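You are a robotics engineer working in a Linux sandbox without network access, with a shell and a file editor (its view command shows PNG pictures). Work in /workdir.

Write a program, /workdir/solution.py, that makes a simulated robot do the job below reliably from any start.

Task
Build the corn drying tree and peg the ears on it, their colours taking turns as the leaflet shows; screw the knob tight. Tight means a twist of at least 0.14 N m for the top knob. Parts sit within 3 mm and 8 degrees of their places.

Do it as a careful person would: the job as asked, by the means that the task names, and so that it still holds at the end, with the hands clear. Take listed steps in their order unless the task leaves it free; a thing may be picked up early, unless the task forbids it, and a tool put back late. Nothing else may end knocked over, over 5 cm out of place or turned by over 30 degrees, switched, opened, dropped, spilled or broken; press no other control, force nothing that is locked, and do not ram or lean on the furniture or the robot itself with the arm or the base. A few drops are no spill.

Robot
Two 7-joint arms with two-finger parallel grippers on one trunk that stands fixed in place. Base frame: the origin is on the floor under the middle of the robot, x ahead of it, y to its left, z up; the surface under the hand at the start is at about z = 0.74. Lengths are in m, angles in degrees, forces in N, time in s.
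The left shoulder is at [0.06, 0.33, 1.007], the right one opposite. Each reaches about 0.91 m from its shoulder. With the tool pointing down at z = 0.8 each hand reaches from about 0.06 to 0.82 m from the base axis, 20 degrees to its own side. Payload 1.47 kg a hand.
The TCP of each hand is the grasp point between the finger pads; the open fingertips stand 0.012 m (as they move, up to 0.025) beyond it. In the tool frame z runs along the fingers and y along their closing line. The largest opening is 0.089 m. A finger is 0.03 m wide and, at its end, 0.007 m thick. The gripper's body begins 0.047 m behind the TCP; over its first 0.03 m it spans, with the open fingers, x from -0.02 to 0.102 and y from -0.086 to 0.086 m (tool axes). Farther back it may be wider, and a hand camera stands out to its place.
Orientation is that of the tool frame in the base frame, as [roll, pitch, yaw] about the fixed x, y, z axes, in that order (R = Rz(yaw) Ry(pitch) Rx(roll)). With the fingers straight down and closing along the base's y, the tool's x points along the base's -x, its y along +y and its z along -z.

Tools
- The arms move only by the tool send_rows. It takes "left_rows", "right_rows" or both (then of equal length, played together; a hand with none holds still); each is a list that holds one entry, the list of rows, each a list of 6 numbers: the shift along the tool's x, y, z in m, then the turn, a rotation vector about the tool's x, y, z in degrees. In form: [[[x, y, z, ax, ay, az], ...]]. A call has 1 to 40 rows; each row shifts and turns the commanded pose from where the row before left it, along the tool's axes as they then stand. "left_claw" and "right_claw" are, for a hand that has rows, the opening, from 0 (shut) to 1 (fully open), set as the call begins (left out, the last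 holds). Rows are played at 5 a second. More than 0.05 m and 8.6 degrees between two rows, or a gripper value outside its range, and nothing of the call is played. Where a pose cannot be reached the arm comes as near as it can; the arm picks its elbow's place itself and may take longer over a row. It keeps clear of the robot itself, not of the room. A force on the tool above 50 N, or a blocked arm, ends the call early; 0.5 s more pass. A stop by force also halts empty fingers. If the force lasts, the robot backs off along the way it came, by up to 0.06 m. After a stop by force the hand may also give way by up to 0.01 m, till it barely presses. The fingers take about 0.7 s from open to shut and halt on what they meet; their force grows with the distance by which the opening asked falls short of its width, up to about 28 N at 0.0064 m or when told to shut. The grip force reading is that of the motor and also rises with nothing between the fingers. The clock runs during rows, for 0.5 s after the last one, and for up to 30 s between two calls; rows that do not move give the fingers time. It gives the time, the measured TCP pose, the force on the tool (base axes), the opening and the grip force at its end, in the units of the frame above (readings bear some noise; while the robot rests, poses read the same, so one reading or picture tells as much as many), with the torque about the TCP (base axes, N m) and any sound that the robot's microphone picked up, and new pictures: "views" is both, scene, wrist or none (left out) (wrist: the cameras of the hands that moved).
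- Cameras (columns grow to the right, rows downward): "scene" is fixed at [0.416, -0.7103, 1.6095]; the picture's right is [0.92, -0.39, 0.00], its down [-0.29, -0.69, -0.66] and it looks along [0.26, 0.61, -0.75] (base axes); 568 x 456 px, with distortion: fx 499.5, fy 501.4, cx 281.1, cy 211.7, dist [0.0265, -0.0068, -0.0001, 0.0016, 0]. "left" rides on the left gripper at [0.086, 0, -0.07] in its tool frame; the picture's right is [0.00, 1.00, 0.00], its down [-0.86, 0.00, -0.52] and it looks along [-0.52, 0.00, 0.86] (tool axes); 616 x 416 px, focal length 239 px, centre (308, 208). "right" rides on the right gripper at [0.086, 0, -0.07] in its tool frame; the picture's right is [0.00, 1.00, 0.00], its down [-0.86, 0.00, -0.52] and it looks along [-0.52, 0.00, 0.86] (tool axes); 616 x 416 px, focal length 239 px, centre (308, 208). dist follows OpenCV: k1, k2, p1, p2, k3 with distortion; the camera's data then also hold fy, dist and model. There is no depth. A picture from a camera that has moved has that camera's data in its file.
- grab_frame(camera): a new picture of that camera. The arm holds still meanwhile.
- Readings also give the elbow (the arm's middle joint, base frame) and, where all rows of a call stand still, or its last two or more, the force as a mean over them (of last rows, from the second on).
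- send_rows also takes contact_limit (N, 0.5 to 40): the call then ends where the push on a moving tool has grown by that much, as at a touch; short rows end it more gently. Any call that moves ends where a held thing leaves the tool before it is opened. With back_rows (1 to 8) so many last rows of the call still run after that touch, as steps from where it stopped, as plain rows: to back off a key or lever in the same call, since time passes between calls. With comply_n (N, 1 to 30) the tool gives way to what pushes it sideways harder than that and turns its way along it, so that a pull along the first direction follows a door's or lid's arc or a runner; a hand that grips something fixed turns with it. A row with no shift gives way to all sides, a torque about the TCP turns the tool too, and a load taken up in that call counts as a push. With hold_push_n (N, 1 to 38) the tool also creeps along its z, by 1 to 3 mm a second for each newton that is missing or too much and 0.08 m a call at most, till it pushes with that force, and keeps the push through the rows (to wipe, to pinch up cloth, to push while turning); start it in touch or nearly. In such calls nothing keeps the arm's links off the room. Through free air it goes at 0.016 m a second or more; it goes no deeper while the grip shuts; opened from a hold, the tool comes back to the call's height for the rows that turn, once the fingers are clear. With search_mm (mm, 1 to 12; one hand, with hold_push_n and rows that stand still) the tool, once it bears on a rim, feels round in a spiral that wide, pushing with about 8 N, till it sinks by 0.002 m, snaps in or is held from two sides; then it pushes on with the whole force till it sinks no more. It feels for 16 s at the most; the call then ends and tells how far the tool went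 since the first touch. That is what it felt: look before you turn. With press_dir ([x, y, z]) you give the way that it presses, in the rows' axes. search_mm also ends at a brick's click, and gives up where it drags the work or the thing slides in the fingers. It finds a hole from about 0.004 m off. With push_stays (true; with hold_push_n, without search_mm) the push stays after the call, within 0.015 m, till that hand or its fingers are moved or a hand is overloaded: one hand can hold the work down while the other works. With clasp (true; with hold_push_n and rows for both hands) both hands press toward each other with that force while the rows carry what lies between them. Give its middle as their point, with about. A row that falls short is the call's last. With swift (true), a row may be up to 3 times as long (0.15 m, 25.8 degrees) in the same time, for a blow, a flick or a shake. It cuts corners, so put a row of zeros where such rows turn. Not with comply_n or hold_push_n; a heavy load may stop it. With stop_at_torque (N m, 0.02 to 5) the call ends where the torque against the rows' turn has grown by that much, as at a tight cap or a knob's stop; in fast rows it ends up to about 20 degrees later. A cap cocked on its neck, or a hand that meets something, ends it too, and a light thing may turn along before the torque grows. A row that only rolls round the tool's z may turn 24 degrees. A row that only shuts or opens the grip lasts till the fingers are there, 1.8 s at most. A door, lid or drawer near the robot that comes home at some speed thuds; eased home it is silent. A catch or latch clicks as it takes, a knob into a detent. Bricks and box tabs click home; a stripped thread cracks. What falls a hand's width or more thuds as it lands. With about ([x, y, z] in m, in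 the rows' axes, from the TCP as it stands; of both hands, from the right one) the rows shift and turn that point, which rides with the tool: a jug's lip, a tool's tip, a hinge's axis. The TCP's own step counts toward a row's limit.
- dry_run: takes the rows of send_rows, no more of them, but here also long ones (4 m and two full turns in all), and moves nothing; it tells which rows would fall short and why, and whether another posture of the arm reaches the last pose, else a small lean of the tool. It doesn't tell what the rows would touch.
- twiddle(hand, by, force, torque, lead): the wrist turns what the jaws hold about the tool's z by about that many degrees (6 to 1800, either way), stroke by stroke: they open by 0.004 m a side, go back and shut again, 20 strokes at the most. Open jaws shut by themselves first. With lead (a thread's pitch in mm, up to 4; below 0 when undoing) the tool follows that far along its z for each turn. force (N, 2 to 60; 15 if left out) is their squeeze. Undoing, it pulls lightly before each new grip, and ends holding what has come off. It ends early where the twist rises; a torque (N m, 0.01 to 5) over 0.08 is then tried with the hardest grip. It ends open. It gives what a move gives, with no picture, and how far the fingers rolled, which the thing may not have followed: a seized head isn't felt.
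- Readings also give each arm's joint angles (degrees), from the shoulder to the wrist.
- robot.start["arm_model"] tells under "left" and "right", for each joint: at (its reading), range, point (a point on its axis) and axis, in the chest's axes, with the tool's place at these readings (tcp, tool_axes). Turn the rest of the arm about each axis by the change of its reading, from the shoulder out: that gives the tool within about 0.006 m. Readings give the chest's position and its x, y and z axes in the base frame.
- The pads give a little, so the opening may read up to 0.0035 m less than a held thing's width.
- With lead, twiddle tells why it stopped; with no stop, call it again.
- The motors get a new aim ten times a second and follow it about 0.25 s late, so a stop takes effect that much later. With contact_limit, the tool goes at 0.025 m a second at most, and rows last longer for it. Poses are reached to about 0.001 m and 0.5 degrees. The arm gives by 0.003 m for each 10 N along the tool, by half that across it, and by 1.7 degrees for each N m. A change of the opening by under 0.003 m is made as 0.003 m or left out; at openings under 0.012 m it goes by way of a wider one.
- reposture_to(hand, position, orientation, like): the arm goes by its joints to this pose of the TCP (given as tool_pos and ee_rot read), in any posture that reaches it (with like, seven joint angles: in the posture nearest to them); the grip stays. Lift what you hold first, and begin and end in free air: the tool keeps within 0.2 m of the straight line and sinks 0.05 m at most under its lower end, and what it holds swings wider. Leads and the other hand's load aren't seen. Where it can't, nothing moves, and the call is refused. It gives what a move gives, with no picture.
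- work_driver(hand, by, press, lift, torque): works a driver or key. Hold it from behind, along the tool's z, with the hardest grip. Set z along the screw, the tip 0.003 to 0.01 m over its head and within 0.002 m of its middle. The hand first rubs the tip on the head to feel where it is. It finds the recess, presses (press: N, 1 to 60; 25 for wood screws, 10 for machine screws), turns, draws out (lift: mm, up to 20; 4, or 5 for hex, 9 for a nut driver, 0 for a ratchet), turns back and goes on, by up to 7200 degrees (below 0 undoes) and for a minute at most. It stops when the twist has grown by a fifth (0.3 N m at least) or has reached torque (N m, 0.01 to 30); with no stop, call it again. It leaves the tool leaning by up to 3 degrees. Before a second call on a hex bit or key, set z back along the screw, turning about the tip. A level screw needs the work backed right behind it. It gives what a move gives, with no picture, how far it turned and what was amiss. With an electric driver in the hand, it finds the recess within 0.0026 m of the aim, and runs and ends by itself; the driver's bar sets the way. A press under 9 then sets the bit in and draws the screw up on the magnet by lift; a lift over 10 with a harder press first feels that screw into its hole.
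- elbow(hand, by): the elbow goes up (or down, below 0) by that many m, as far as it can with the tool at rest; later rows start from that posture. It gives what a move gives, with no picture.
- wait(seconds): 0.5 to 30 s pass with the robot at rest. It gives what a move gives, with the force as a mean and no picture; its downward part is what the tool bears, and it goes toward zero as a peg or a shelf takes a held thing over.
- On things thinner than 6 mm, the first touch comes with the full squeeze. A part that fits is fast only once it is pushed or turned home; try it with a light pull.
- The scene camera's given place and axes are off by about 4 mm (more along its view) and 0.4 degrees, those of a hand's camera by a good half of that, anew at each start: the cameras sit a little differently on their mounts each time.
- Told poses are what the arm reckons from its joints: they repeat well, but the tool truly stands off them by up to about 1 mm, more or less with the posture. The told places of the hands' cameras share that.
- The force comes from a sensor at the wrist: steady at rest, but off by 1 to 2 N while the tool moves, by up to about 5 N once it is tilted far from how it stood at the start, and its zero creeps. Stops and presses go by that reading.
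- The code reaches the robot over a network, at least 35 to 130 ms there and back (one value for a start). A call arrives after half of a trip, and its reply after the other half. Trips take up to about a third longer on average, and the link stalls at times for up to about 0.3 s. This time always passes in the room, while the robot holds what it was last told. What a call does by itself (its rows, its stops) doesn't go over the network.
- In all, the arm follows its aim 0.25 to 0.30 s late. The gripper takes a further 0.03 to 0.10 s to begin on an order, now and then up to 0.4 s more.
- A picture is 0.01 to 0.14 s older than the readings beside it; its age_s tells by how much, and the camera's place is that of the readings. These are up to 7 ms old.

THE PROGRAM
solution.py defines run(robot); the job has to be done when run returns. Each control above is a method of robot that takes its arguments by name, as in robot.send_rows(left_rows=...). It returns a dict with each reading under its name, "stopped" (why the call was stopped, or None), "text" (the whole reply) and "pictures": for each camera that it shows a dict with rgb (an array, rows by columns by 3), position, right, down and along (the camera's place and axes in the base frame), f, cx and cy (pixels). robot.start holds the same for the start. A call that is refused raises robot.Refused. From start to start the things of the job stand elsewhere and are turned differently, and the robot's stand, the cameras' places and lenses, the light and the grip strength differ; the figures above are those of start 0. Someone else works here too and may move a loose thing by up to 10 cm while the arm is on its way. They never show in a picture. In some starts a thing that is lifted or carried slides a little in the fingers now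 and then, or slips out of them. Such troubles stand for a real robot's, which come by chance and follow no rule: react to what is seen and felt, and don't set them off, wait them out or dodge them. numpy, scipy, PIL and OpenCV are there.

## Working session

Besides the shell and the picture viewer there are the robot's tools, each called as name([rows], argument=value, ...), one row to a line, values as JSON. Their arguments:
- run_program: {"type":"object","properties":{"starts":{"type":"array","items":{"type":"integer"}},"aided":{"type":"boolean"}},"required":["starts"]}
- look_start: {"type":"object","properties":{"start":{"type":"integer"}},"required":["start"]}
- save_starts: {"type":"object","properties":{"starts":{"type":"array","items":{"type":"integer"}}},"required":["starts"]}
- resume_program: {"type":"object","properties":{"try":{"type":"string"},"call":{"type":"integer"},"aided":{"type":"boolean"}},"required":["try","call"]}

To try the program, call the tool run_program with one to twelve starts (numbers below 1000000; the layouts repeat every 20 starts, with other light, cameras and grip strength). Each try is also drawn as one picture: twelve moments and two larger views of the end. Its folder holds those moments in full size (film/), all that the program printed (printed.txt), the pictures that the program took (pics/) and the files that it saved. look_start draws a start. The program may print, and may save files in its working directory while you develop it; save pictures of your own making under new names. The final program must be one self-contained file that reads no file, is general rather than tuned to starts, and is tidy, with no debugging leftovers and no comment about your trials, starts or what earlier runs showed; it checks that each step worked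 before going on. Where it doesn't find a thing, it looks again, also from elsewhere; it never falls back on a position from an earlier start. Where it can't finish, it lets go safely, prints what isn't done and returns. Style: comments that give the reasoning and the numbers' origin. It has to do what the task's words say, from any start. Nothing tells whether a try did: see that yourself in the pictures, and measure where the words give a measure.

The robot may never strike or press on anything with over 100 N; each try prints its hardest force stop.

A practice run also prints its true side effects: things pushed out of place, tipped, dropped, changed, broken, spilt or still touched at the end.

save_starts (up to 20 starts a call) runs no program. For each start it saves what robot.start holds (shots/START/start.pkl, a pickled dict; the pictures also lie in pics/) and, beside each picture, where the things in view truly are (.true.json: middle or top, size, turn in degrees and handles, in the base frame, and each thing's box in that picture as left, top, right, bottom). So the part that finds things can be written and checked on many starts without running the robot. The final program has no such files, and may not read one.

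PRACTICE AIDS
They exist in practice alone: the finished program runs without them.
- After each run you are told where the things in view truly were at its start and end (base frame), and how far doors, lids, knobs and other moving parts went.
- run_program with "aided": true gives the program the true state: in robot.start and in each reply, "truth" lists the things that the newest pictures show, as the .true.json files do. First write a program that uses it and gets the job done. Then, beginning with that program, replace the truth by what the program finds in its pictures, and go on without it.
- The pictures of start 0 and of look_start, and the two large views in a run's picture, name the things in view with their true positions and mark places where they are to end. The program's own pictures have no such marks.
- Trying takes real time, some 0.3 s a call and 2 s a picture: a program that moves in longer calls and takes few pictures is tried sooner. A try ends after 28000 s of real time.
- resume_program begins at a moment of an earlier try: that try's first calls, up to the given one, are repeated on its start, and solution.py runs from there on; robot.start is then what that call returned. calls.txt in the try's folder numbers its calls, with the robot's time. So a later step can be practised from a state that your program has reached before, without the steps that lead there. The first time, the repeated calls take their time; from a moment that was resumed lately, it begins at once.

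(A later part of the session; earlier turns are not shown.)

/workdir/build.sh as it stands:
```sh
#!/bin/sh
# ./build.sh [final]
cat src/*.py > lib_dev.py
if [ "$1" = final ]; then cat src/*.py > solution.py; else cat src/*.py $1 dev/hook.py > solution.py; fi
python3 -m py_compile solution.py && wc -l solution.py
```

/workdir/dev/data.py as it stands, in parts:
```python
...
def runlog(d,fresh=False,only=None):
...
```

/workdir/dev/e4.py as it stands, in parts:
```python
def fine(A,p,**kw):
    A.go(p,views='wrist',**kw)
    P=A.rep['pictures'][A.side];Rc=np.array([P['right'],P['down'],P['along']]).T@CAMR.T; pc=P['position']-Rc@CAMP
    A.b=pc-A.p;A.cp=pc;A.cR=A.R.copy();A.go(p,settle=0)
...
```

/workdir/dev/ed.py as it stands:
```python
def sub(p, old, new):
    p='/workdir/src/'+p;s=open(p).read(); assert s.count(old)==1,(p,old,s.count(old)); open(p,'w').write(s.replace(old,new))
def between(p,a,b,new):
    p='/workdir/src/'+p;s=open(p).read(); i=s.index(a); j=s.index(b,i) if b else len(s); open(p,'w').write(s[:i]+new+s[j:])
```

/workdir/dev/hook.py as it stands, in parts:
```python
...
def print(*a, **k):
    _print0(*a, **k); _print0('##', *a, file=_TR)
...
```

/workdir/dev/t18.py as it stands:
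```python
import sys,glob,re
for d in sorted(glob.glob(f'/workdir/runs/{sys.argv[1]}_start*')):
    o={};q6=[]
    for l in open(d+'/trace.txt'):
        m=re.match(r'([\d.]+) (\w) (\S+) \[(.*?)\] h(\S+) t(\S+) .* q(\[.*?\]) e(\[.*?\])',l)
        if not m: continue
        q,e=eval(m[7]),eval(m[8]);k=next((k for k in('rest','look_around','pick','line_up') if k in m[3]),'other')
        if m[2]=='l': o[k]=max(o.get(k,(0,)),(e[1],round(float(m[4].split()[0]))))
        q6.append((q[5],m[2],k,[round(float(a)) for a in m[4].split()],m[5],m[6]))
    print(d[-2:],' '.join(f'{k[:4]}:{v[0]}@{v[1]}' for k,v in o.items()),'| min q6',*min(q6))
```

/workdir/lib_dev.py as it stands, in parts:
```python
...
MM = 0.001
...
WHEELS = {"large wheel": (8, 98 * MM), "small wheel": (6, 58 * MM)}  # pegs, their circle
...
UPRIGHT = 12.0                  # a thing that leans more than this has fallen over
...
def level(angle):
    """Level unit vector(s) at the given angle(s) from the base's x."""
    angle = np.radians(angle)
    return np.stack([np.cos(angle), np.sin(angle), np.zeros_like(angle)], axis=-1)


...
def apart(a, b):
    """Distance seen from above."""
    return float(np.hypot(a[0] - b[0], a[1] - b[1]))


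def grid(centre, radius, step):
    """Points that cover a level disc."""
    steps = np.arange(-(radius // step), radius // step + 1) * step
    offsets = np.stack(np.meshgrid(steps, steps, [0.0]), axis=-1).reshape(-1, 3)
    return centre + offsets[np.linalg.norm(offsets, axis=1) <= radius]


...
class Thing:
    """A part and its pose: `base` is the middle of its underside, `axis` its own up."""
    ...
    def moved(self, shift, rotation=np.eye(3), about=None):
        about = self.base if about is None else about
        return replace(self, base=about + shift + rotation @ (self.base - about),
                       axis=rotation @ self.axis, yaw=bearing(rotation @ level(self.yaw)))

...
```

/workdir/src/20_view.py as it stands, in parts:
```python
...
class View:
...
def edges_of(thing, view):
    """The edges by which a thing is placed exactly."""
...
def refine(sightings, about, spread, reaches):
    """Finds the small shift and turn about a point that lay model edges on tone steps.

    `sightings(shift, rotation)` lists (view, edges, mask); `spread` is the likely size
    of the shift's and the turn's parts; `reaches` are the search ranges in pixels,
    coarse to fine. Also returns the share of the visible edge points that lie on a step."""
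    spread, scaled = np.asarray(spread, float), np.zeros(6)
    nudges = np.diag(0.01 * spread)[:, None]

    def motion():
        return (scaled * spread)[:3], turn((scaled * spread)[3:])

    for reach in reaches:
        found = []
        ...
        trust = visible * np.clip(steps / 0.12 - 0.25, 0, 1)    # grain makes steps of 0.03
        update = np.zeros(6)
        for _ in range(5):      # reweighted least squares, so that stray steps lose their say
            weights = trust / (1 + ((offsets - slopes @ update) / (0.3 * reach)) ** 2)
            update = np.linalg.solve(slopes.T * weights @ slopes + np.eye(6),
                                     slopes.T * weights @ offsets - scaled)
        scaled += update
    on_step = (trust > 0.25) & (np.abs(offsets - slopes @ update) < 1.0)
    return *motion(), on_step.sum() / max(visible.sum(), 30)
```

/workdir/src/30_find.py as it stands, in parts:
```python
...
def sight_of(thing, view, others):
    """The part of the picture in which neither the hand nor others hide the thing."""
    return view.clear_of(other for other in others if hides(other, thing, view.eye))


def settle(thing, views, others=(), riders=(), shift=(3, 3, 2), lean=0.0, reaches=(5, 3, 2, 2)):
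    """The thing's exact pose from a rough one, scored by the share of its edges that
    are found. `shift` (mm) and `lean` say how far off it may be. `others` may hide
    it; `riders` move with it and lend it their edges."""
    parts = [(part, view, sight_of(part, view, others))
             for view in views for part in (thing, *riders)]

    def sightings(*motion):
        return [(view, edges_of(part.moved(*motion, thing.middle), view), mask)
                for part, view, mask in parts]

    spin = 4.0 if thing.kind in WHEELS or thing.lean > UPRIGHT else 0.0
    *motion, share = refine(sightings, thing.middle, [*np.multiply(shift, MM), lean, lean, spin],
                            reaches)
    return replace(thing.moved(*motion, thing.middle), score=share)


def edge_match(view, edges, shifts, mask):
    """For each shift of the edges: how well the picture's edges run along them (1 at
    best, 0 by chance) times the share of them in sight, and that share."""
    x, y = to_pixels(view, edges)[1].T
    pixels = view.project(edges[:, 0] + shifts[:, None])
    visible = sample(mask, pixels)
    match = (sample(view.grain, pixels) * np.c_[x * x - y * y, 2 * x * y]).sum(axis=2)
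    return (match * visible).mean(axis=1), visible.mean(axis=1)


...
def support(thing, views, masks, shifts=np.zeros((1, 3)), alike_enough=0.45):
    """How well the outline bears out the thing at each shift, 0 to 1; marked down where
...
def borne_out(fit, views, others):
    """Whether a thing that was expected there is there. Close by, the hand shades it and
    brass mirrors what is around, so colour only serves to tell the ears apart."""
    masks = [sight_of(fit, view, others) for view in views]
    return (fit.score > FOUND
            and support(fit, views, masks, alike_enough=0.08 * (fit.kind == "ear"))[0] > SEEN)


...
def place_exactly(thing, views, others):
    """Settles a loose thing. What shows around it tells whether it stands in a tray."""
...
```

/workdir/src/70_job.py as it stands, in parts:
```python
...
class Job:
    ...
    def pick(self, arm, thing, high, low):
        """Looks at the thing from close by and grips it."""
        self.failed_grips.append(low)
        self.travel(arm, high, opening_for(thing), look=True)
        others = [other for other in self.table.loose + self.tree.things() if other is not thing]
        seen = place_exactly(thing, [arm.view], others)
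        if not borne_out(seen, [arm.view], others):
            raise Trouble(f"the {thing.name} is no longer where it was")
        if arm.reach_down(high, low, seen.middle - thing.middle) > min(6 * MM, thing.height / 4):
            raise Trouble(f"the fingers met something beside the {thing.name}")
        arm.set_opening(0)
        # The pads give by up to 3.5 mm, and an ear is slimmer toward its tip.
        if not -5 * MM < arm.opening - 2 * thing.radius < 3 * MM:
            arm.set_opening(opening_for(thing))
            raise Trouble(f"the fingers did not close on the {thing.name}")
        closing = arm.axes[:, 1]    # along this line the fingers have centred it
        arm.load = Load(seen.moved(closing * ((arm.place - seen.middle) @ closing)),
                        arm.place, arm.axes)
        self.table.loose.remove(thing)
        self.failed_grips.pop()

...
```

View /workdir/v/a.png

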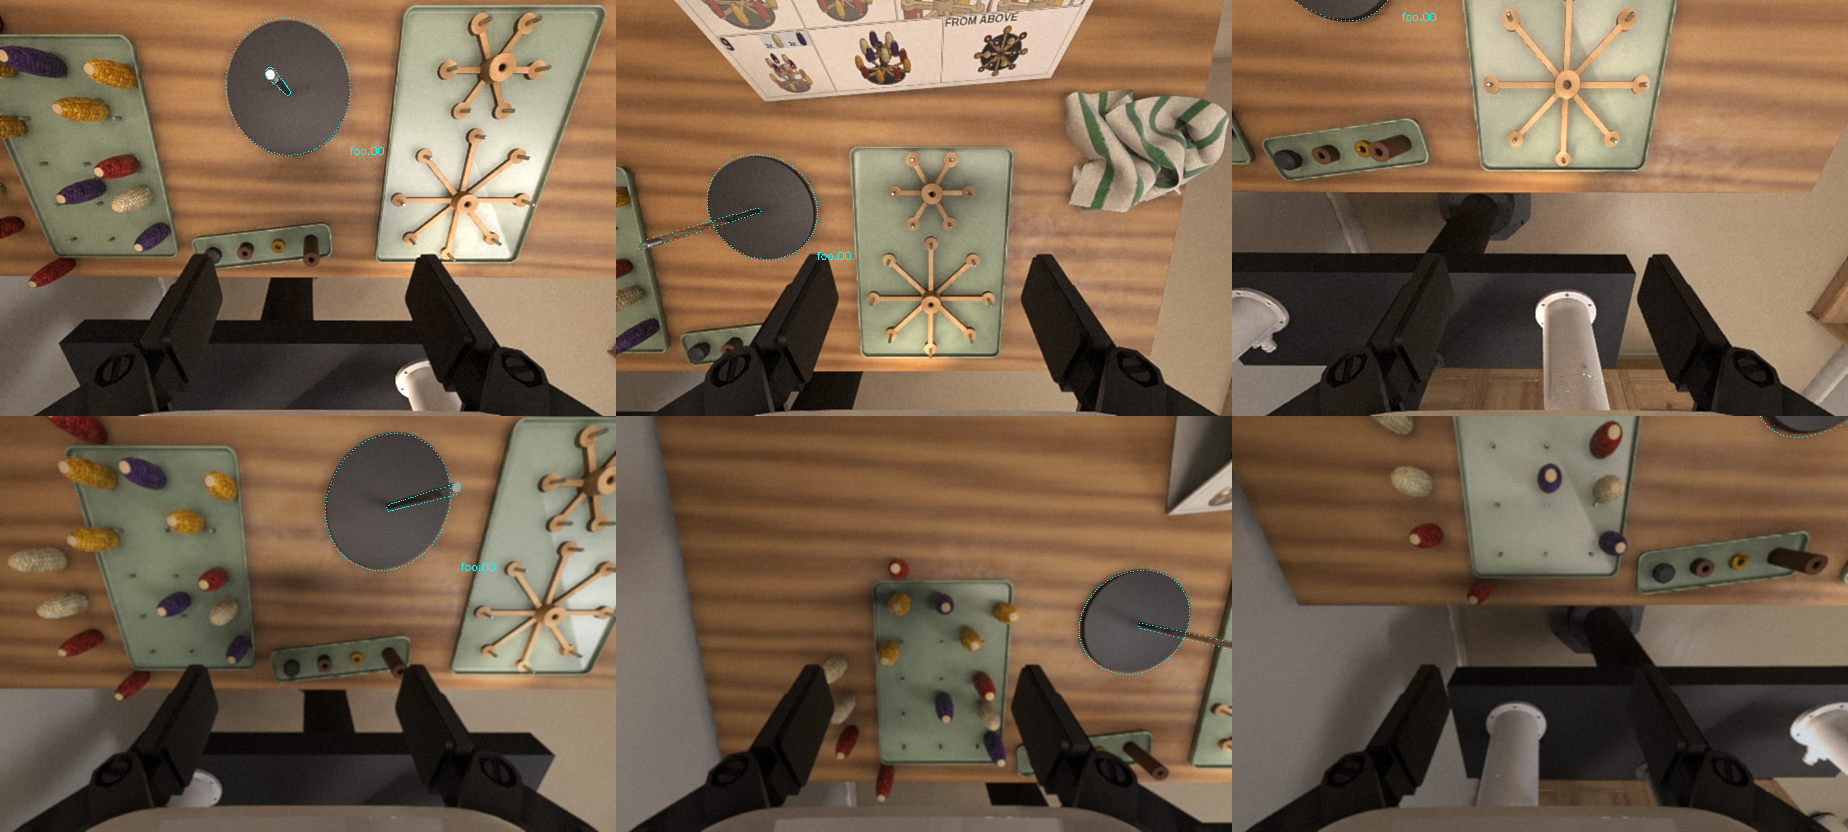

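```bash
cd /workdir/dev && python3 - <<'E'
from ed import *
sub('20_view.py','''coarse to fine. Also returns the share of the visible edge points that lie on a step."""''','''coarse to fine. Also returns how many edge points lie on a step, and are visible."""''')
sub('20_view.py','return *motion(), on_step.sum() / max(visible.sum(), 30)','return *motion(), np.array([on_step.sum(), visible.sum()])')
between('30_find.py','    parts = [(part, view, sight_of','def edge_match','''    def fit(parts, views, spread, reaches):
        sights = [(part, view, sight_of(part, view, others)) for view in views for part in parts]
        return refine(lambda *motion: [(view, edges_of(part.moved(*motion, thing.middle), view), mask)
                                       for part, view, mask in sights], thing.middle, spread, reaches)

    spin = 4.0 if thing.kind in WHEELS or thing.lean > UPRIGHT else 0.0
    parts = [thing, *riders]
    *motion, tally = fit(parts, views, [*np.multiply(shift, MM), lean, lean, spin], reaches)
    parts = [part.moved(*motion, thing.middle) for part in parts]
    if len(views) > 1:          # from afar, pictures disagree by a few mm: each gets some play
        tally = sum(fit(parts, [view], [MM, MM, 0, 0, 0, 0], (3, 2))[2] for view in views)
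    return replace(parts[0], score=tally[0] / max(tally[1], 30))


''')
s=open('/workdir/src/30_find.py').read().rstrip('\n')+'''


def find_again(thing, view, others):
    """A loose thing's exact pose from close by, where it was seen from afar."""
    shifts = grid(np.zeros(3), 6 * MM, MM)
    scores = support(thing, [view], [sight_of(thing, view, others)], shifts, alike_enough=0)
    return place_exactly(thing.moved(shifts[np.argmax(scores)]), [view], others)


'''
open('/workdir/src/30_find.py','w').write(s)
sub('70_job.py','seen = place_exactly(thing, [arm.view], others)','seen = find_again(thing, arm.view, others)')
E
cat > t22.py <<'E'
from data import *
rng=np.random.default_rng(0);D=[];bad=0;n=0
for d in sorted(glob.glob(f'/workdir/runs/{sys.argv[1]}_start*')):
    log=pickle.load(open(d+'/log.pkl','rb'))
    for i,e in enumerate(log):
        if not e['fits'] or 'pick' not in e['who']: continue
        a,b=(Thing(**x) for x in e['fits'][-1])
        if b.score<.5: continue
        v=runlog(d,only=[i])[i];D.append(apart(a.base,b.base)*1000)
        r=find_again(b.moved(level(rng.uniform(0,360))*.005),v,[]);n+=1
        if np.linalg.norm(r.base-b.base)>.0008 or not borne_out(r,[v],[]): print(d[-2:],i,b.name,((r.base-b.base)*1000).round(1),round(b.score,2),round(r.score,2),borne_out(r,[v],[]))
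print(n,np.percentile(D,[50,90,99,100]))
E
python3 t22.py 008; for d in 25 26; do python3 t8.py 008_start$d 2>&1 | cut -c1-200 | head -1; done
```

```text
t0 37 short spacer [ 0.4 -0.2  4. ] 0.8 0.82 True
213 [0.905 2.017 2.944 3.255]
008_start25 rounds 1 [ 0.641 -0.04   0.74 ] 20 14.1 s; area [ 0.317 -0.698] [1.297 0.672] min (np.float64(0.8), 'knob')
008_start26 rounds 1 [0.598 0.049 0.74 ] 20 14.4 s; area [ 0.27  -0.698] [1.297 0.672] min (np.float64(0.73), 'knob')
```

```bash
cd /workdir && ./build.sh
```

```text
1561 solution.py
```

run_program(starts=[32,33,34,35,38,42,43,47,49,51,56,59])

```text
start 32: the program ran to its end; ended at 744 s after 211 calls; force stops 0; side effects: none; picture: runs/010_start32/film.png
truly, at the start (base frame, m): drying tree foot middle [0.676, -0.04, 0.827], turned 27.0 degrees; short spacer middle [0.448, -0.008, 0.754], turned -82.0 degrees; large peg wheel middle [0.526, -0.37, 0.758], turned -94.0 degrees; yellow corn ear middle [0.644, 0.183, 0.776], turned -118.0 degrees; red corn ear middle [0.411, 0.341, 0.772], turned -79.0 degrees; yellow corn ear middle [0.726, 0.364, 0.772], turned 104.0 degrees; red corn ear middle [0.411, 0.193, 0.772], turned -151.0 degrees; yellow corn ear middle [0.465, 0.154, 0.776], turned -90.0 degrees; red corn ear middle [0.595, 0.22, 0.776], turned -90.0 degrees; yellow corn ear middle [0.675, 0.248, 0.776], turned 149.0 degrees; red corn ear middle [0.595, 0.154, 0.776], turned -90.0 degrees; long spacer middle [0.464, -0.119, 0.774], turned -82.0 degrees; small peg wheel middle [0.707, -0.383, 0.758], turned -94.0 degrees; purple corn ear middle [0.784, 0.258, 0.772], turned -154.0 degrees; cream corn ear middle [0.614, 0.382, 0.772], turned 137.0 degrees; purple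 corn ear middle [0.503, 0.219, 0.776], turned -148.0 degrees
truly, at the end (base frame, m): drying tree foot middle [0.655, -0.04, 0.827], turned 29.0 degrees; short spacer middle [0.655, -0.04, 0.767], turned -126.0 degrees; large peg wheel middle [0.655, -0.04, 0.791], turned -104.0 degrees; yellow corn ear middle [0.604, 0.044, 0.817], turned -144.0 degrees; red corn ear middle [0.679, 0.056, 0.817], turned -103.0 degrees; yellow corn ear middle [0.739, 0.011, 0.817], turned 121.0 degrees; red corn ear middle [0.56, -0.016, 0.817], turned 167.0 degrees; yellow corn ear middle [0.705, -0.123, 0.817], turned -46.0 degrees; red corn ear middle [0.631, -0.136, 0.817], turned -97.0 degrees; yellow corn ear middle [0.571, -0.089, 0.817], turned 73.0 degrees; red corn ear middle [0.75, -0.064, 0.817], turned -108.0 degrees; long spacer middle [0.656, -0.039, 0.833], turned -25.0 degrees; small peg wheel middle [0.656, -0.039, 0.877], turned -60.0 degrees; purple corn ear middle [0.714, -0.039, 0.903], turned -139.0 degrees; cream corn ear middle [0.684, 0.011, 0.903], turned 121.0 degrees; purple corn ear middle [0.627, 0.011, 0.903], turned -174.0 degrees
Done: the tree is built, the knob is tight and all ears are pegged.
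real 1541 cpu 39 pics 73

start 33: the program ran to its end; ended at 776 s after 213 calls; force stops 0; side effects: none; picture: runs/010_start33/film.png
truly, at the start (base frame, m): drying tree foot middle [0.663, -0.002, 0.827], turned -24.0 degrees; short spacer middle [0.456, 0.016, 0.754], turned -85.0 degrees; large peg wheel middle [0.539, -0.293, 0.758], turned -92.0 degrees; yellow corn ear middle [0.784, 0.374, 0.772], turned -57.0 degrees; red corn ear middle [0.465, 0.27, 0.776], turned -90.0 degrees; yellow corn ear middle [0.728, 0.294, 0.776], turned 96.0 degrees; red corn ear middle [0.513, 0.414, 0.772], turned 38.0 degrees; yellow corn ear middle [0.465, 0.204, 0.776], turned -90.0 degrees; red corn ear middle [0.595, 0.27, 0.776], turned -90.0 degrees; yellow corn ear middle [0.662, 0.411, 0.772], turned 126.0 degrees; red corn ear middle [0.616, 0.21, 0.776], turned -168.0 degrees; long spacer middle [0.467, -0.096, 0.774], turned -85.0 degrees; small peg wheel middle [0.721, -0.301, 0.758], turned -92.0 degrees; purple corn ear middle [0.784, 0.243, 0.772], turned 147.0 degrees; cream corn ear middle [0.572, 0.44, 0.772], turned -162.0 degrees; purple corn ear middle [0.531, 0.289, 0.776], turned -95.0 degrees
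truly, at the end (base frame, m): drying tree foot middle [0.64, -0.013, 0.827], turned -19.0 degrees; large peg wheel middle [0.639, -0.013, 0.791], turned -59.0 degrees; yellow corn ear middle [0.589, 0.071, 0.817], turned -92.0 degrees; red corn ear middle [0.545, 0.011, 0.817], turned -146.0 degrees; yellow corn ear middle [0.555, -0.064, 0.817], turned 65.0 degrees; red corn ear middle [0.663, 0.082, 0.817], turned 5.0 degrees; yellow corn ear middle [0.69, -0.097, 0.817], turned -52.0 degrees; red corn ear middle [0.616, -0.108, 0.817], turned -91.0 degrees; yellow corn ear middle [0.723, 0.037, 0.817], turned 100.0 degrees; red corn ear middle [0.735, -0.037, 0.817], turned 132.0 degrees; long spacer middle [0.64, -0.013, 0.833], turned -134.0 degrees; small peg wheel middle [0.639, -0.013, 0.877], turned -86.0 degrees; purple corn ear middle [0.687, 0.019, 0.903], turned 155.0 degrees; cream corn ear middle [0.636, 0.044, 0.903], turned -145.0 degrees; purple corn ear middle [0.588, 0.012, 0.903], turned -148.0 degrees; cream corn ear middle [0.592, -0.045, 0.903], turned 150.0 degrees
Done: the tree is built, the knob is tight and all ears are pegged.
real 1790 cpu 40 pics 73

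start 34: the program ran to its end; ended at 715 s after 186 calls; force stops 0; side effects: none; picture: runs/010_start34/film.png
truly, at the start (base frame, m): drying tree foot middle [0.589, 0.016, 0.827], turned 177.0 degrees; short spacer middle [0.405, 0.063, 0.754], turned -85.0 degrees; large peg wheel middle [0.492, -0.237, 0.758], turned -92.0 degrees; yellow corn ear middle [0.655, 0.46, 0.772], turned -126.0 degrees; red corn ear middle [0.375, 0.458, 0.772], turned -129.0 degrees; yellow corn ear middle [0.734, 0.381, 0.772], turned 5.0 degrees; red corn ear middle [0.415, 0.386, 0.776], turned -90.0 degrees; yellow corn ear middle [0.415, 0.254, 0.776], turned -90.0 degrees; red corn ear middle [0.543, 0.271, 0.776], turned -147.0 degrees; yellow corn ear middle [0.59, 0.34, 0.776], turned -1.0 degrees; red corn ear middle [0.692, 0.241, 0.776], turned 176.0 degrees; long spacer middle [0.415, -0.049, 0.774], turned -85.0 degrees; small peg wheel middle [0.674, -0.242, 0.758], turned -92.0 degrees; purple corn ear middle [0.64, 0.328, 0.776], turned -27.0 degrees; cream corn ear middle [0.545, 0.386, 0.776], turned -90.0 degrees; purple corn ear middle [0.478, 0.478, 0.772], turned 32.0 degrees
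truly, at the end (base frame, m): drying tree foot middle [0.588, 0.016, 0.827], turned 177.0 degrees; short spacer middle [0.588, 0.016, 0.767], turned -89.0 degrees; large peg wheel middle [0.588, 0.016, 0.791], turned -76.0 degrees; yellow corn ear middle [0.683, 0.041, 0.817], turned -161.0 degrees; red corn ear middle [0.638, 0.101, 0.817], turned -153.0 degrees; yellow corn ear middle [0.493, -0.007, 0.817], turned -39.0 degrees; red corn ear middle [0.538, -0.067, 0.817], turned -136.0 degrees; yellow corn ear middle [0.612, -0.078, 0.817], turned -127.0 degrees; red corn ear middle [0.504, 0.067, 0.817], turned 140.0 degrees; yellow corn ear middle [0.564, 0.111, 0.817], turned -17.0 degrees; red corn ear middle [0.672, -0.034, 0.817], turned 123.0 degrees; long spacer middle [0.589, 0.016, 0.833], turned -105.0 degrees; small peg wheel middle [0.589, 0.016, 0.877], turned -76.0 degrees; purple corn ear middle [0.534, 0.032, 0.903], turned -72.0 degrees; cream corn ear middle [0.574, 0.072, 0.903], turned -115.0 degrees; purple corn ear middle [0.63, 0.056, 0.903], turned 27.0 degrees
Done: the tree is built, the knob is tight and all ears are pegged.
real 1444 cpu 52 pics 70

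start 35: the program ran to its end; ended at 797 s after 222 calls; force stops 0; side effects: none; picture: runs/010_start35/film.png
truly, at the start (base frame, m): drying tree foot middle [0.625, -0.066, 0.827], turned -36.0 degrees; short spacer middle [0.441, -0.041, 0.754], turned -94.0 degrees; large peg wheel middle [0.538, -0.36, 0.758], turned -90.0 degrees; yellow corn ear middle [0.781, 0.296, 0.772], turned -179.0 degrees; red corn ear middle [0.469, 0.376, 0.772], turned 59.0 degrees; yellow corn ear middle [0.729, 0.304, 0.776], turned 110.0 degrees; red corn ear middle [0.495, 0.242, 0.776], turned -165.0 degrees; yellow corn ear middle [0.448, 0.139, 0.776], turned 148.0 degrees; red corn ear middle [0.595, 0.22, 0.776], turned -90.0 degrees; yellow corn ear middle [0.663, 0.312, 0.776], turned -173.0 degrees; red corn ear middle [0.595, 0.154, 0.776], turned -90.0 degrees; long spacer middle [0.434, -0.154, 0.774], turned -94.0 degrees; small peg wheel middle [0.72, -0.36, 0.758], turned -90.0 degrees; purple corn ear middle [0.709, 0.228, 0.776], turned 53.0 degrees; cream corn ear middle [0.65, 0.252, 0.776], turned 60.0 degrees; purple corn ear middle [0.529, 0.383, 0.772], turned -31.0 degrees
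truly, at the end (base frame, m): drying tree foot middle [0.625, -0.066, 0.827], turned -36.0 degrees; short spacer middle [0.625, -0.066, 0.767], turned -105.0 degrees; large peg wheel middle [0.625, -0.066, 0.791], turned -59.0 degrees; yellow corn ear middle [0.575, 0.018, 0.817], turned 156.0 degrees; red corn ear middle [0.649, 0.029, 0.817], turned 24.0 degrees; yellow corn ear middle [0.709, -0.016, 0.817], turned 66.0 degrees; red corn ear middle [0.53, -0.042, 0.817], turned 139.0 degrees; yellow corn ear middle [0.675, -0.15, 0.817], turned 112.0 degrees; red corn ear middle [0.601, -0.16, 0.817], turned -105.0 degrees; yellow corn ear middle [0.541, -0.116, 0.817], turned 105.0 degrees; red corn ear middle [0.72, -0.09, 0.817], turned -106.0 degrees; long spacer middle [0.625, -0.066, 0.833], turned -105.0 degrees; small peg wheel middle [0.625, -0.066, 0.877], turned -60.0 degrees; purple corn ear middle [0.596, -0.016, 0.903], turned 26.0 degrees; cream corn ear middle [0.653, -0.016, 0.903], turned 27.0 degrees; purple corn ear middle [0.682, -0.066, 0.903], turned -118.0 degrees
Mishap: the right hand was stopped: stopped in row 7 (right hand): the held thing left the tool; the commanded pose is now the measured one
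Done: the tree is built, the knob is tight and all ears are pegged.
real 1731 cpu 50 pics 80

start 38: the program ran to its end; ended at 721 s after 200 calls; force stops 0; side effects: none; picture: runs/010_start38/film.png
truly, at the start (base frame, m): drying tree foot middle [0.602, -0.139, 0.827], turned 7.0 degrees; short spacer middle [0.402, -0.06, 0.754], turned -85.0 degrees; large peg wheel middle [0.493, -0.417, 0.758], turned -90.0 degrees; yellow corn ear middle [0.713, 0.311, 0.772], turned 167.0 degrees; red corn ear middle [0.482, 0.261, 0.776], turned -77.0 degrees; yellow corn ear middle [0.73, 0.228, 0.772], turned 136.0 degrees; red corn ear middle [0.535, 0.216, 0.776], turned 9.0 degrees; yellow corn ear middle [0.415, 0.104, 0.776], turned -90.0 degrees; red corn ear middle [0.545, 0.17, 0.776], turned -90.0 degrees; yellow corn ear middle [0.54, 0.327, 0.772], turned 28.0 degrees; red corn ear middle [0.522, 0.095, 0.776], turned 160.0 degrees; long spacer middle [0.411, -0.172, 0.774], turned -85.0 degrees; small peg wheel middle [0.675, -0.418, 0.758], turned -90.0 degrees; purple corn ear middle [0.673, 0.211, 0.776], turned 18.0 degrees; cream corn ear middle [0.613, 0.299, 0.772], turned 159.0 degrees; purple corn ear middle [0.368, 0.293, 0.772], turned 146.0 degrees
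truly, at the end (base frame, m): drying tree foot middle [0.591, -0.131, 0.827], turned 9.0 degrees; large peg wheel middle [0.591, -0.131, 0.791], turned -56.0 degrees; yellow corn ear middle [0.673, -0.076, 0.817], turned 141.0 degrees; red corn ear middle [0.61, -0.035, 0.817], turned -113.0 degrees; yellow corn ear middle [0.51, -0.186, 0.817], turned 91.0 degrees; red corn ear middle [0.495, -0.112, 0.817], turned 6.0 degrees; yellow corn ear middle [0.646, -0.212, 0.817], turned -139.0 degrees; red corn ear middle [0.687, -0.15, 0.817], turned -53.0 degrees; yellow corn ear middle [0.536, -0.05, 0.817], turned -1.0 degrees; red corn ear middle [0.573, -0.227, 0.817], turned 159.0 degrees; long spacer middle [0.591, -0.131, 0.833], turned -84.0 degrees; small peg wheel middle [0.591, -0.131, 0.877], turned -55.0 degrees; purple corn ear middle [0.559, -0.084, 0.903], turned -6.0 degrees; cream corn ear middle [0.616, -0.079, 0.903], turned 165.0 degrees; purple corn ear middle [0.649, -0.126, 0.903], turned 82.0 degrees; cream corn ear middle [0.624, -0.178, 0.903], turned -158.0 degrees
Done: the tree is built, the knob is tight and all ears are pegged.
real 1587 cpu 40 pics 72

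start 42: the program ran to its end; ended at 731 s after 194 calls; force stops 0; side effects: none; picture: runs/010_start42/film.png
truly, at the start (base frame, m): drying tree foot middle [0.571, -0.033, 0.827], turned -98.0 degrees; short spacer middle [0.338, -0.045, 0.754], turned -92.0 degrees; large peg wheel middle [0.439, -0.341, 0.758], turned -89.0 degrees; yellow corn ear middle [0.625, 0.286, 0.776], turned -90.0 degrees; red corn ear middle [0.416, 0.232, 0.776], turned -63.0 degrees; yellow corn ear middle [0.681, 0.257, 0.772], turned 25.0 degrees; red corn ear middle [0.408, 0.36, 0.772], turned -78.0 degrees; yellow corn ear middle [0.379, 0.136, 0.776], turned -176.0 degrees; red corn ear middle [0.685, 0.319, 0.772], turned 9.0 degrees; yellow corn ear middle [0.567, 0.4, 0.772], turned -139.0 degrees; red corn ear middle [0.495, 0.154, 0.776], turned -90.0 degrees; long spacer middle [0.333, -0.157, 0.774], turned -92.0 degrees; small peg wheel middle [0.621, -0.339, 0.758], turned -89.0 degrees; purple corn ear middle [0.614, 0.17, 0.776], turned 65.0 degrees; cream corn ear middle [0.568, 0.246, 0.776], turned 134.0 degrees; purple corn ear middle [0.47, 0.365, 0.772], turned 101.0 degrees
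truly, at the end (base frame, m): drying tree foot middle [0.571, -0.033, 0.827], turned -98.0 degrees; short spacer middle [0.571, -0.033, 0.767], turned -93.0 degrees; large peg wheel middle [0.571, -0.033, 0.791], turned -59.0 degrees; yellow corn ear middle [0.486, -0.082, 0.817], turned -134.0 degrees; red corn ear middle [0.476, -0.008, 0.817], turned -88.0 degrees; red corn ear middle [0.595, 0.062, 0.817], turned -144.0 degrees; yellow corn ear middle [0.62, -0.117, 0.817], turned 126.0 degrees; red corn ear middle [0.546, -0.128, 0.817], turned -51.0 degrees; yellow corn ear middle [0.655, 0.018, 0.817], turned -174.0 degrees; red corn ear middle [0.665, -0.057, 0.817], turned -65.0 degrees; long spacer middle [0.571, -0.033, 0.833], turned -109.0 degrees; small peg wheel middle [0.57, -0.033, 0.877], turned -60.0 degrees; purple corn ear middle [0.542, 0.017, 0.903], turned 47.0 degrees; cream corn ear middle [0.513, -0.032, 0.903], turned 77.0 degrees; purple corn ear middle [0.628, -0.033, 0.903], turned 15.0 degrees; cream corn ear middle [0.599, 0.017, 0.903], turned -25.0 degrees
Done: the tree is built, the knob is tight and all ears are pegged.
real 1623 cpu 42 pics 70

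start 43: the program ran to its end; ended at 723 s after 194 calls; force stops 0; side effects: none; picture: runs/010_start43/film.png
truly, at the start (base frame, m): drying tree foot middle [0.502, 0.068, 0.827], turned -70.0 degrees; short spacer middle [0.304, 0.065, 0.754], turned -91.0 degrees; large peg wheel middle [0.388, -0.26, 0.758], turned -90.0 degrees; yellow corn ear middle [0.586, 0.401, 0.776], turned -37.0 degrees; red corn ear middle [0.312, 0.477, 0.772], turned -66.0 degrees; yellow corn ear middle [0.596, 0.458, 0.772], turned 56.0 degrees; red corn ear middle [0.337, 0.396, 0.776], turned 115.0 degrees; yellow corn ear middle [0.315, 0.254, 0.776], turned -90.0 degrees; red corn ear middle [0.445, 0.32, 0.776], turned -90.0 degrees; yellow corn ear middle [0.501, 0.464, 0.772], turned 93.0 degrees; red corn ear middle [0.365, 0.227, 0.776], turned -157.0 degrees; small peg wheel middle [0.57, -0.26, 0.758], turned -90.0 degrees; purple corn ear middle [0.554, 0.293, 0.776], turned 121.0 degrees; cream corn ear middle [0.445, 0.386, 0.776], turned -90.0 degrees; purple corn ear middle [0.398, 0.343, 0.776], turned -72.0 degrees; cream corn ear middle [0.429, 0.458, 0.772], turned -162.0 degrees
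truly, at the end (base frame, m): drying tree foot middle [0.502, 0.068, 0.827], turned -70.0 degrees; large peg wheel middle [0.502, 0.069, 0.791], turned -66.0 degrees; yellow corn ear middle [0.463, 0.158, 0.817], turned -64.0 degrees; red corn ear middle [0.538, 0.16, 0.817], turned -122.0 degrees; yellow corn ear middle [0.413, 0.029, 0.817], turned -27.0 degrees; red corn ear middle [0.467, -0.023, 0.817], turned 61.0 degrees; yellow corn ear middle [0.542, -0.02, 0.817], turned -116.0 degrees; red corn ear middle [0.411, 0.103, 0.817], turned -112.0 degrees; yellow corn ear middle [0.592, 0.109, 0.817], turned 58.0 degrees; red corn ear middle [0.594, 0.034, 0.817], turned -162.0 degrees; long spacer middle [0.502, 0.069, 0.833], turned -95.0 degrees; small peg wheel middle [0.502, 0.068, 0.877], turned -67.0 degrees; purple corn ear middle [0.446, 0.076, 0.903], turned 54.0 degrees; cream corn ear middle [0.467, 0.023, 0.903], turned -136.0 degrees; purple corn ear middle [0.538, 0.114, 0.903], turned -58.0 degrees; cream corn ear middle [0.48, 0.122, 0.903], turned 141.0 degrees
Done: the tree is built, the knob is tight and all ears are pegged.
real 1521 cpu 41 pics 70

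start 47: the program ran to its end; ended at 751 s after 205 calls; force stops 0; side effects: none; picture: runs/010_start47/film.png
truly, at the start (base frame, m): drying tree foot middle [0.562, 0.094, 0.827], turned 175.0 degrees; short spacer middle [0.403, 0.034, 0.754], turned -96.0 degrees; large peg wheel middle [0.488, -0.26, 0.758], turned -90.0 degrees; yellow corn ear middle [0.734, 0.461, 0.772], turned 164.0 degrees; red corn ear middle [0.428, 0.337, 0.776], turned 166.0 degrees; yellow corn ear middle [0.638, 0.337, 0.776], turned 99.0 degrees; red corn ear middle [0.383, 0.457, 0.772], turned -7.0 degrees; yellow corn ear middle [0.415, 0.254, 0.776], turned -90.0 degrees; red corn ear middle [0.545, 0.32, 0.776], turned -90.0 degrees; yellow corn ear middle [0.602, 0.41, 0.776], turned -59.0 degrees; red corn ear middle [0.674, 0.23, 0.776], turned 38.0 degrees; long spacer middle [0.391, -0.079, 0.774], turned -96.0 degrees; small peg wheel middle [0.67, -0.26, 0.758], turned -90.0 degrees; purple corn ear middle [0.687, 0.369, 0.776], turned 88.0 degrees; cream corn ear middle [0.595, 0.49, 0.772], turned -74.0 degrees; purple corn ear middle [0.481, 0.466, 0.772], turned 116.0 degrees
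truly, at the end (base frame, m): drying tree foot middle [0.562, 0.094, 0.827], turned 175.0 degrees; short spacer middle [0.562, 0.094, 0.767], turned -82.0 degrees; large peg wheel middle [0.562, 0.094, 0.791], turned -65.0 degrees; yellow corn ear middle [0.473, 0.054, 0.817], turned 121.0 degrees; red corn ear middle [0.47, 0.128, 0.817], turned 93.0 degrees; yellow corn ear middle [0.52, 0.183, 0.817], turned 79.0 degrees; red corn ear middle [0.596, 0.186, 0.817], turned -50.0 degrees; yellow corn ear middle [0.603, 0.005, 0.817], turned -135.0 degrees; red corn ear middle [0.528, 0.003, 0.817], turned -114.0 degrees; yellow corn ear middle [0.651, 0.136, 0.817], turned -81.0 degrees; red corn ear middle [0.654, 0.061, 0.817], turned -14.0 degrees; long spacer middle [0.563, 0.094, 0.833], turned -77.0 degrees; small peg wheel middle [0.563, 0.094, 0.877], turned -92.0 degrees; purple corn ear middle [0.514, 0.125, 0.903], turned 66.0 degrees; cream corn ear middle [0.564, 0.152, 0.903], turned -79.0 degrees; purple corn ear middle [0.614, 0.122, 0.903], turned 95.0 degrees
Mishap: the fingers did not close on the small wheel
Done: the tree is built, the knob is tight and all ears are pegged.
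real 1637 cpu 68 pics 77

start 49: the program ran to its end; ended at 738 s after 202 calls; force stops 0; side effects: none; picture: runs/010_start49/film.png
truly, at the start (base frame, m): drying tree foot middle [0.682, -0.176, 0.827], turned -150.0 degrees; short spacer middle [0.438, -0.109, 0.754], turned -86.0 degrees; large peg wheel middle [0.538, -0.471, 0.758], turned -94.0 degrees; yellow corn ear middle [0.725, 0.186, 0.776], turned -90.0 degrees; red corn ear middle [0.45, 0.194, 0.776], turned -11.0 degrees; yellow corn ear middle [0.732, 0.067, 0.776], turned -19.0 degrees; red corn ear middle [0.475, 0.275, 0.772], turned 24.0 degrees; yellow corn ear middle [0.465, 0.054, 0.776], turned -90.0 degrees; red corn ear middle [0.599, 0.094, 0.776], turned -32.0 degrees; yellow corn ear middle [0.589, 0.258, 0.772], turned 40.0 degrees; red corn ear middle [0.609, 0.036, 0.776], turned 64.0 degrees; long spacer middle [0.446, -0.222, 0.774], turned -86.0 degrees; small peg wheel middle [0.719, -0.484, 0.758], turned -94.0 degrees; purple corn ear middle [0.784, 0.173, 0.772], turned -122.0 degrees; cream corn ear middle [0.611, 0.155, 0.776], turned 104.0 degrees; purple corn ear middle [0.47, 0.154, 0.776], turned -129.0 degrees
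truly, at the end (base frame, m): drying tree foot middle [0.592, -0.141, 0.827], turned -163.0 degrees; short spacer middle [0.592, -0.141, 0.767], turned -87.0 degrees; large peg wheel middle [0.592, -0.141, 0.791], turned -54.0 degrees; yellow corn ear middle [0.513, -0.198, 0.817], turned -124.0 degrees; red corn ear middle [0.495, -0.126, 0.817], turned -12.0 degrees; yellow corn ear middle [0.649, -0.219, 0.817], turned -8.0 degrees; red corn ear middle [0.607, -0.044, 0.817], turned -10.0 degrees; yellow corn ear middle [0.534, -0.061, 0.817], turned -106.0 degrees; red corn ear middle [0.688, -0.156, 0.817], turned -48.0 degrees; yellow corn ear middle [0.671, -0.082, 0.817], turned 56.0 degrees; red corn ear middle [0.577, -0.237, 0.817], turned 20.0 degrees; long spacer middle [0.593, -0.141, 0.833], turned -41.0 degrees; small peg wheel middle [0.592, -0.141, 0.877], turned -53.0 degrees; purple corn ear middle [0.57, -0.194, 0.903], turned -106.0 degrees; cream corn ear middle [0.615, -0.088, 0.903], turned 69.0 degrees; purple corn ear middle [0.558, -0.094, 0.903], turned -145.0 degrees
Done: the tree is built, the knob is tight and all ears are pegged.
real 1430 cpu 43 pics 76

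start 51: the program ran to its end; ended at 729 s after 193 calls; force stops 0; side effects: none; picture: runs/010_start51/film.png
truly, at the start (base frame, m): drying tree foot middle [0.572, -0.12, 0.827], turned 101.0 degrees; short spacer middle [0.341, -0.104, 0.754], turned -93.0 degrees; large peg wheel middle [0.432, -0.424, 0.758], turned -94.0 degrees; yellow corn ear middle [0.633, 0.262, 0.776], turned -139.0 degrees; red corn ear middle [0.47, 0.233, 0.776], turned -23.0 degrees; yellow corn ear middle [0.56, 0.17, 0.776], turned -90.0 degrees; red corn ear middle [0.347, 0.256, 0.776], turned -67.0 degrees; yellow corn ear middle [0.351, 0.079, 0.776], turned -7.0 degrees; red corn ear middle [0.685, 0.19, 0.772], turned -60.0 degrees; yellow corn ear middle [0.395, 0.334, 0.772], turned -45.0 degrees; red corn ear middle [0.495, 0.104, 0.776], turned -90.0 degrees; long spacer middle [0.334, -0.216, 0.774], turned -93.0 degrees; small peg wheel middle [0.613, -0.438, 0.758], turned -94.0 degrees; purple corn ear middle [0.625, 0.17, 0.776], turned -90.0 degrees; cream corn ear middle [0.539, 0.295, 0.772], turned -161.0 degrees; purple corn ear middle [0.43, 0.17, 0.776], turned -90.0 degrees
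truly, at the end (base frame, m): drying tree foot middle [0.572, -0.12, 0.827], turned 101.0 degrees; short spacer middle [0.572, -0.12, 0.767], turned -101.0 degrees; large peg wheel middle [0.572, -0.12, 0.791], turned -57.0 degrees; yellow corn ear middle [0.654, -0.066, 0.817], turned 174.0 degrees; red corn ear middle [0.476, -0.1, 0.817], turned -104.0 degrees; yellow corn ear middle [0.518, -0.038, 0.817], turned -106.0 degrees; red corn ear middle [0.592, -0.024, 0.817], turned -83.0 degrees; yellow corn ear middle [0.625, -0.201, 0.817], turned -43.0 degrees; red corn ear middle [0.552, -0.216, 0.817], turned -105.0 degrees; yellow corn ear middle [0.49, -0.173, 0.817], turned -122.0 degrees; red corn ear middle [0.668, -0.139, 0.817], turned -85.0 degrees; long spacer middle [0.572, -0.12, 0.833], turned -97.0 degrees; small peg wheel middle [0.572, -0.12, 0.877], turned -57.0 degrees; purple corn ear middle [0.546, -0.171, 0.903], turned -86.0 degrees; cream corn ear middle [0.598, -0.068, 0.903], turned -147.0 degrees; purple corn ear middle [0.541, -0.071, 0.903], turned -109.0 degrees
Done: the tree is built, the knob is tight and all ears are pegged.
real 1594 cpu 42 pics 71

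start 56: the program ran to its end; ended at 722 s after 203 calls; force stops 0; side effects: none; picture: runs/010_start56/film.png
truly, at the start (base frame, m): drying tree foot middle [0.729, -0.082, 0.827], turned -29.0 degrees; short spacer middle [0.499, -0.055, 0.754], turned -83.0 degrees; large peg wheel middle [0.588, -0.36, 0.758], turned -90.0 degrees; yellow corn ear middle [0.774, 0.36, 0.772], turned -152.0 degrees; red corn ear middle [0.558, 0.287, 0.776], turned -146.0 degrees; yellow corn ear middle [0.83, 0.29, 0.772], turned -25.0 degrees; red corn ear middle [0.454, 0.169, 0.772], turned -43.0 degrees; yellow corn ear middle [0.515, 0.154, 0.776], turned -90.0 degrees; red corn ear middle [0.761, 0.297, 0.776], turned -138.0 degrees; yellow corn ear middle [0.71, 0.286, 0.776], turned -90.0 degrees; red corn ear middle [0.683, 0.157, 0.776], turned -92.0 degrees; long spacer middle [0.512, -0.167, 0.774], turned -83.0 degrees; small peg wheel middle [0.77, -0.36, 0.758], turned -90.0 degrees; purple corn ear middle [0.834, 0.361, 0.772], turned 94.0 degrees; cream corn ear middle [0.644, 0.386, 0.772], turned -157.0 degrees; purple corn ear middle [0.549, 0.382, 0.772], turned 82.0 degrees
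truly, at the end (base frame, m): drying tree foot middle [0.656, -0.049, 0.827], turned -31.0 degrees; short spacer middle [0.656, -0.049, 0.767], turned -59.0 degrees; large peg wheel middle [0.656, -0.048, 0.791], turned -90.0 degrees; yellow corn ear middle [0.656, 0.049, 0.817], turned 153.0 degrees; red corn ear middle [0.586, -0.117, 0.817], turned 138.0 degrees; yellow corn ear middle [0.754, -0.048, 0.817], turned -59.0 degrees; red corn ear middle [0.587, 0.021, 0.817], turned -19.0 degrees; yellow corn ear middle [0.655, -0.146, 0.817], turned -17.0 degrees; red corn ear middle [0.725, 0.021, 0.817], turned -152.0 degrees; yellow corn ear middle [0.558, -0.048, 0.817], turned -123.0 degrees; red corn ear middle [0.724, -0.117, 0.817], turned -137.0 degrees; long spacer middle [0.656, -0.048, 0.833], turned -116.0 degrees; small peg wheel middle [0.656, -0.048, 0.877], turned -59.0 degrees; purple corn ear middle [0.714, -0.048, 0.903], turned 69.0 degrees; cream corn ear middle [0.684, 0.002, 0.903], turned 147.0 degrees; purple corn ear middle [0.626, 0.001, 0.903], turned -4.0 degrees
Done: the tree is built, the knob is tight and all ears are pegged.
real 1479 cpu 35 pics 73

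start 59: the program ran to its end; ended at 737 s after 213 calls; force stops 0; side effects: none; picture: runs/010_start59/film.png
truly, at the start (base frame, m): drying tree foot middle [0.718, -0.088, 0.827], turned -58.0 degrees; short spacer middle [0.504, -0.059, 0.754], turned -99.0 degrees; large peg wheel middle [0.588, -0.41, 0.758], turned -90.0 degrees; yellow corn ear middle [0.826, 0.259, 0.772], turned 23.0 degrees; red corn ear middle [0.562, 0.196, 0.776], turned 85.0 degrees; yellow corn ear middle [0.765, 0.296, 0.772], turned -158.0 degrees; red corn ear middle [0.626, 0.173, 0.776], turned -125.0 degrees; yellow corn ear middle [0.515, 0.104, 0.776], turned -90.0 degrees; red corn ear middle [0.832, 0.16, 0.772], turned -102.0 degrees; yellow corn ear middle [0.666, 0.312, 0.772], turned -78.0 degrees; red corn ear middle [0.714, 0.078, 0.776], turned 50.0 degrees; long spacer middle [0.486, -0.171, 0.774], turned -99.0 degrees; small peg wheel middle [0.77, -0.41, 0.758], turned -90.0 degrees; purple corn ear middle [0.762, 0.144, 0.776], turned -29.0 degrees; cream corn ear middle [0.693, 0.258, 0.776], turned -166.0 degrees; purple corn ear middle [0.461, 0.264, 0.772], turned -67.0 degrees
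truly, at the end (base frame, m): drying tree foot middle [0.653, -0.061, 0.827], turned -66.0 degrees; short spacer middle [0.653, -0.061, 0.767], turned -122.0 degrees; large peg wheel middle [0.653, -0.061, 0.791], turned -56.0 degrees; yellow corn ear middle [0.733, -0.005, 0.817], turned 7.0 degrees; red corn ear middle [0.67, 0.036, 0.817], turned 71.0 degrees; yellow corn ear middle [0.571, -0.115, 0.817], turned 165.0 degrees; red corn ear middle [0.634, -0.156, 0.817], turned -90.0 degrees; yellow corn ear middle [0.707, -0.141, 0.817], turned -116.0 degrees; red corn ear middle [0.556, -0.042, 0.817], turned -103.0 degrees; yellow corn ear middle [0.597, 0.021, 0.817], turned -84.0 degrees; red corn ear middle [0.748, -0.079, 0.817], turned 86.0 degrees; long spacer middle [0.653, -0.06, 0.833], turned -86.0 degrees; small peg wheel middle [0.653, -0.061, 0.877], turned -55.0 degrees; purple corn ear middle [0.62, -0.014, 0.903], turned -45.0 degrees; cream corn ear middle [0.677, -0.008, 0.903], turned 169.0 degrees; purple corn ear middle [0.71, -0.055, 0.903], turned -11.0 degrees
Done: the tree is built, the knob is tight and all ears are pegged.
real 1749 cpu 39 pics 74
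```

```bash
cd /workdir; cp solution.py dev/solution_010.py; cp -r src dev/src_010; python3 dev/t18.py 010; cat dev/t17.py; python3 dev/t17.py 010 | cut -c1-400; grep -ho "sound[^|]*\|thud[^|]*" runs/010_start*/trace.txt | sort | uniq -c
```

```text
32 othe:48@382 rest:39@459 look:38@400 pick:39@411 line:22@684 | min q6 21 r pick [455, -62, 773] -15 12
33 othe:53@412 rest:39@461 look:42@399 pick:34@572 line:26@590 | min q6 19 l pick [613, 206, 786] 35 24
34 othe:54@434 rest:41@460 look:44@400 pick:36@478 line:28@576 | min q6 25 l pick [375, 458, 778] 5 0
35 othe:50@405 rest:39@460 look:42@400 pick:34@468 line:27@566 | min q6 25 l pick [411, 246, 786] 45 24
38 othe:34@443 look:40@400 rest:40@460 pick:36@366 line:24@560 | min q6 21 l pick [366, 290, 781] 45 24
42 othe:38@420 rest:34@459 look:33@660 pick:35@567 line:28@521 | min q6 21 l pick [470, 364, 780] 55 12
43 othe:32@537 rest:33@459 look:34@660 pick:39@598 line:31@589 | min q6 24 l pick [303, 122, 777] -45 0
47 othe:31@563 rest:34@461 look:34@400 pick:38@732 line:31@563 | min q6 25 l pick [383, 457, 778] 25 0
49 othe:35@435 look:38@400 rest:39@460 pick:32@475 line:18@535 | min q6 23 r other [648, -222, 821] 50 24
51 othe:34@440 look:39@399 rest:36@460 pick:37@346 line:22@518 | min q6 23 l pick [537, 296, 780] -45 12
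56 othe:44@450 rest:37@461 look:40@400 pick:33@497 line:23@653 | min q6 14 l pick [511, 151, 787] 25 24
59 othe:35@434 rest:40@459 look:35@399 pick:35@625 line:24@597 | min q6 23 l pick [557, 327, 780] 45 12
import sys,glob,re,collections
# per placement: heights of the stops relative to the release
C=collections.defaultdict(list)
for d in sorted(glob.glob(f'/workdir/runs/{sys.argv[1]}_start*')):
    z=[];name=None
    for l in open(d+'/trace.txt'):
        m=re.search(r'fit exactly (.*?) \[.* (\d+)\.\d? ?\] d',l)
        if m: name=m[1] if 'ear' not in m[1] else ('lower ear' if m[1][0] in 'yr' else 'upper ear')
        m=re.search(r'lower/feel \[.*?(\d+\.\d?) ?\] h',l)
        if m and 'stopped' in l: z.append(float(m[1]))
        m=re.search(r'put/set_opening \[.*?(\d+\.\d?) ?\] h',l)
        if m: C[name].append(sum(a-float(m[1])>2 for a in z));z=[]
for k,v in C.items(): print(k,sorted(collections.Counter(v).items()))
short spacer [(0, 1), (2, 9), (3, 1), (8, 1)]
large wheel [(0, 5), (1, 2), (2, 3), (4, 2)]
lower ear [(0, 93), (1, 3)]
long spacer [(0, 5), (1, 1), (2, 3), (3, 1), (10, 1), (14, 1)]
small wheel [(0, 9), (1, 1), (5, 1), (9, 1)]
washer [(0, 4), (1, 1), (2, 5), (3, 2)]
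knob [(0, 3), (1, 3), (2, 6)]
upper ear [(0, 72)]
      8 thud
      1 thud 
```

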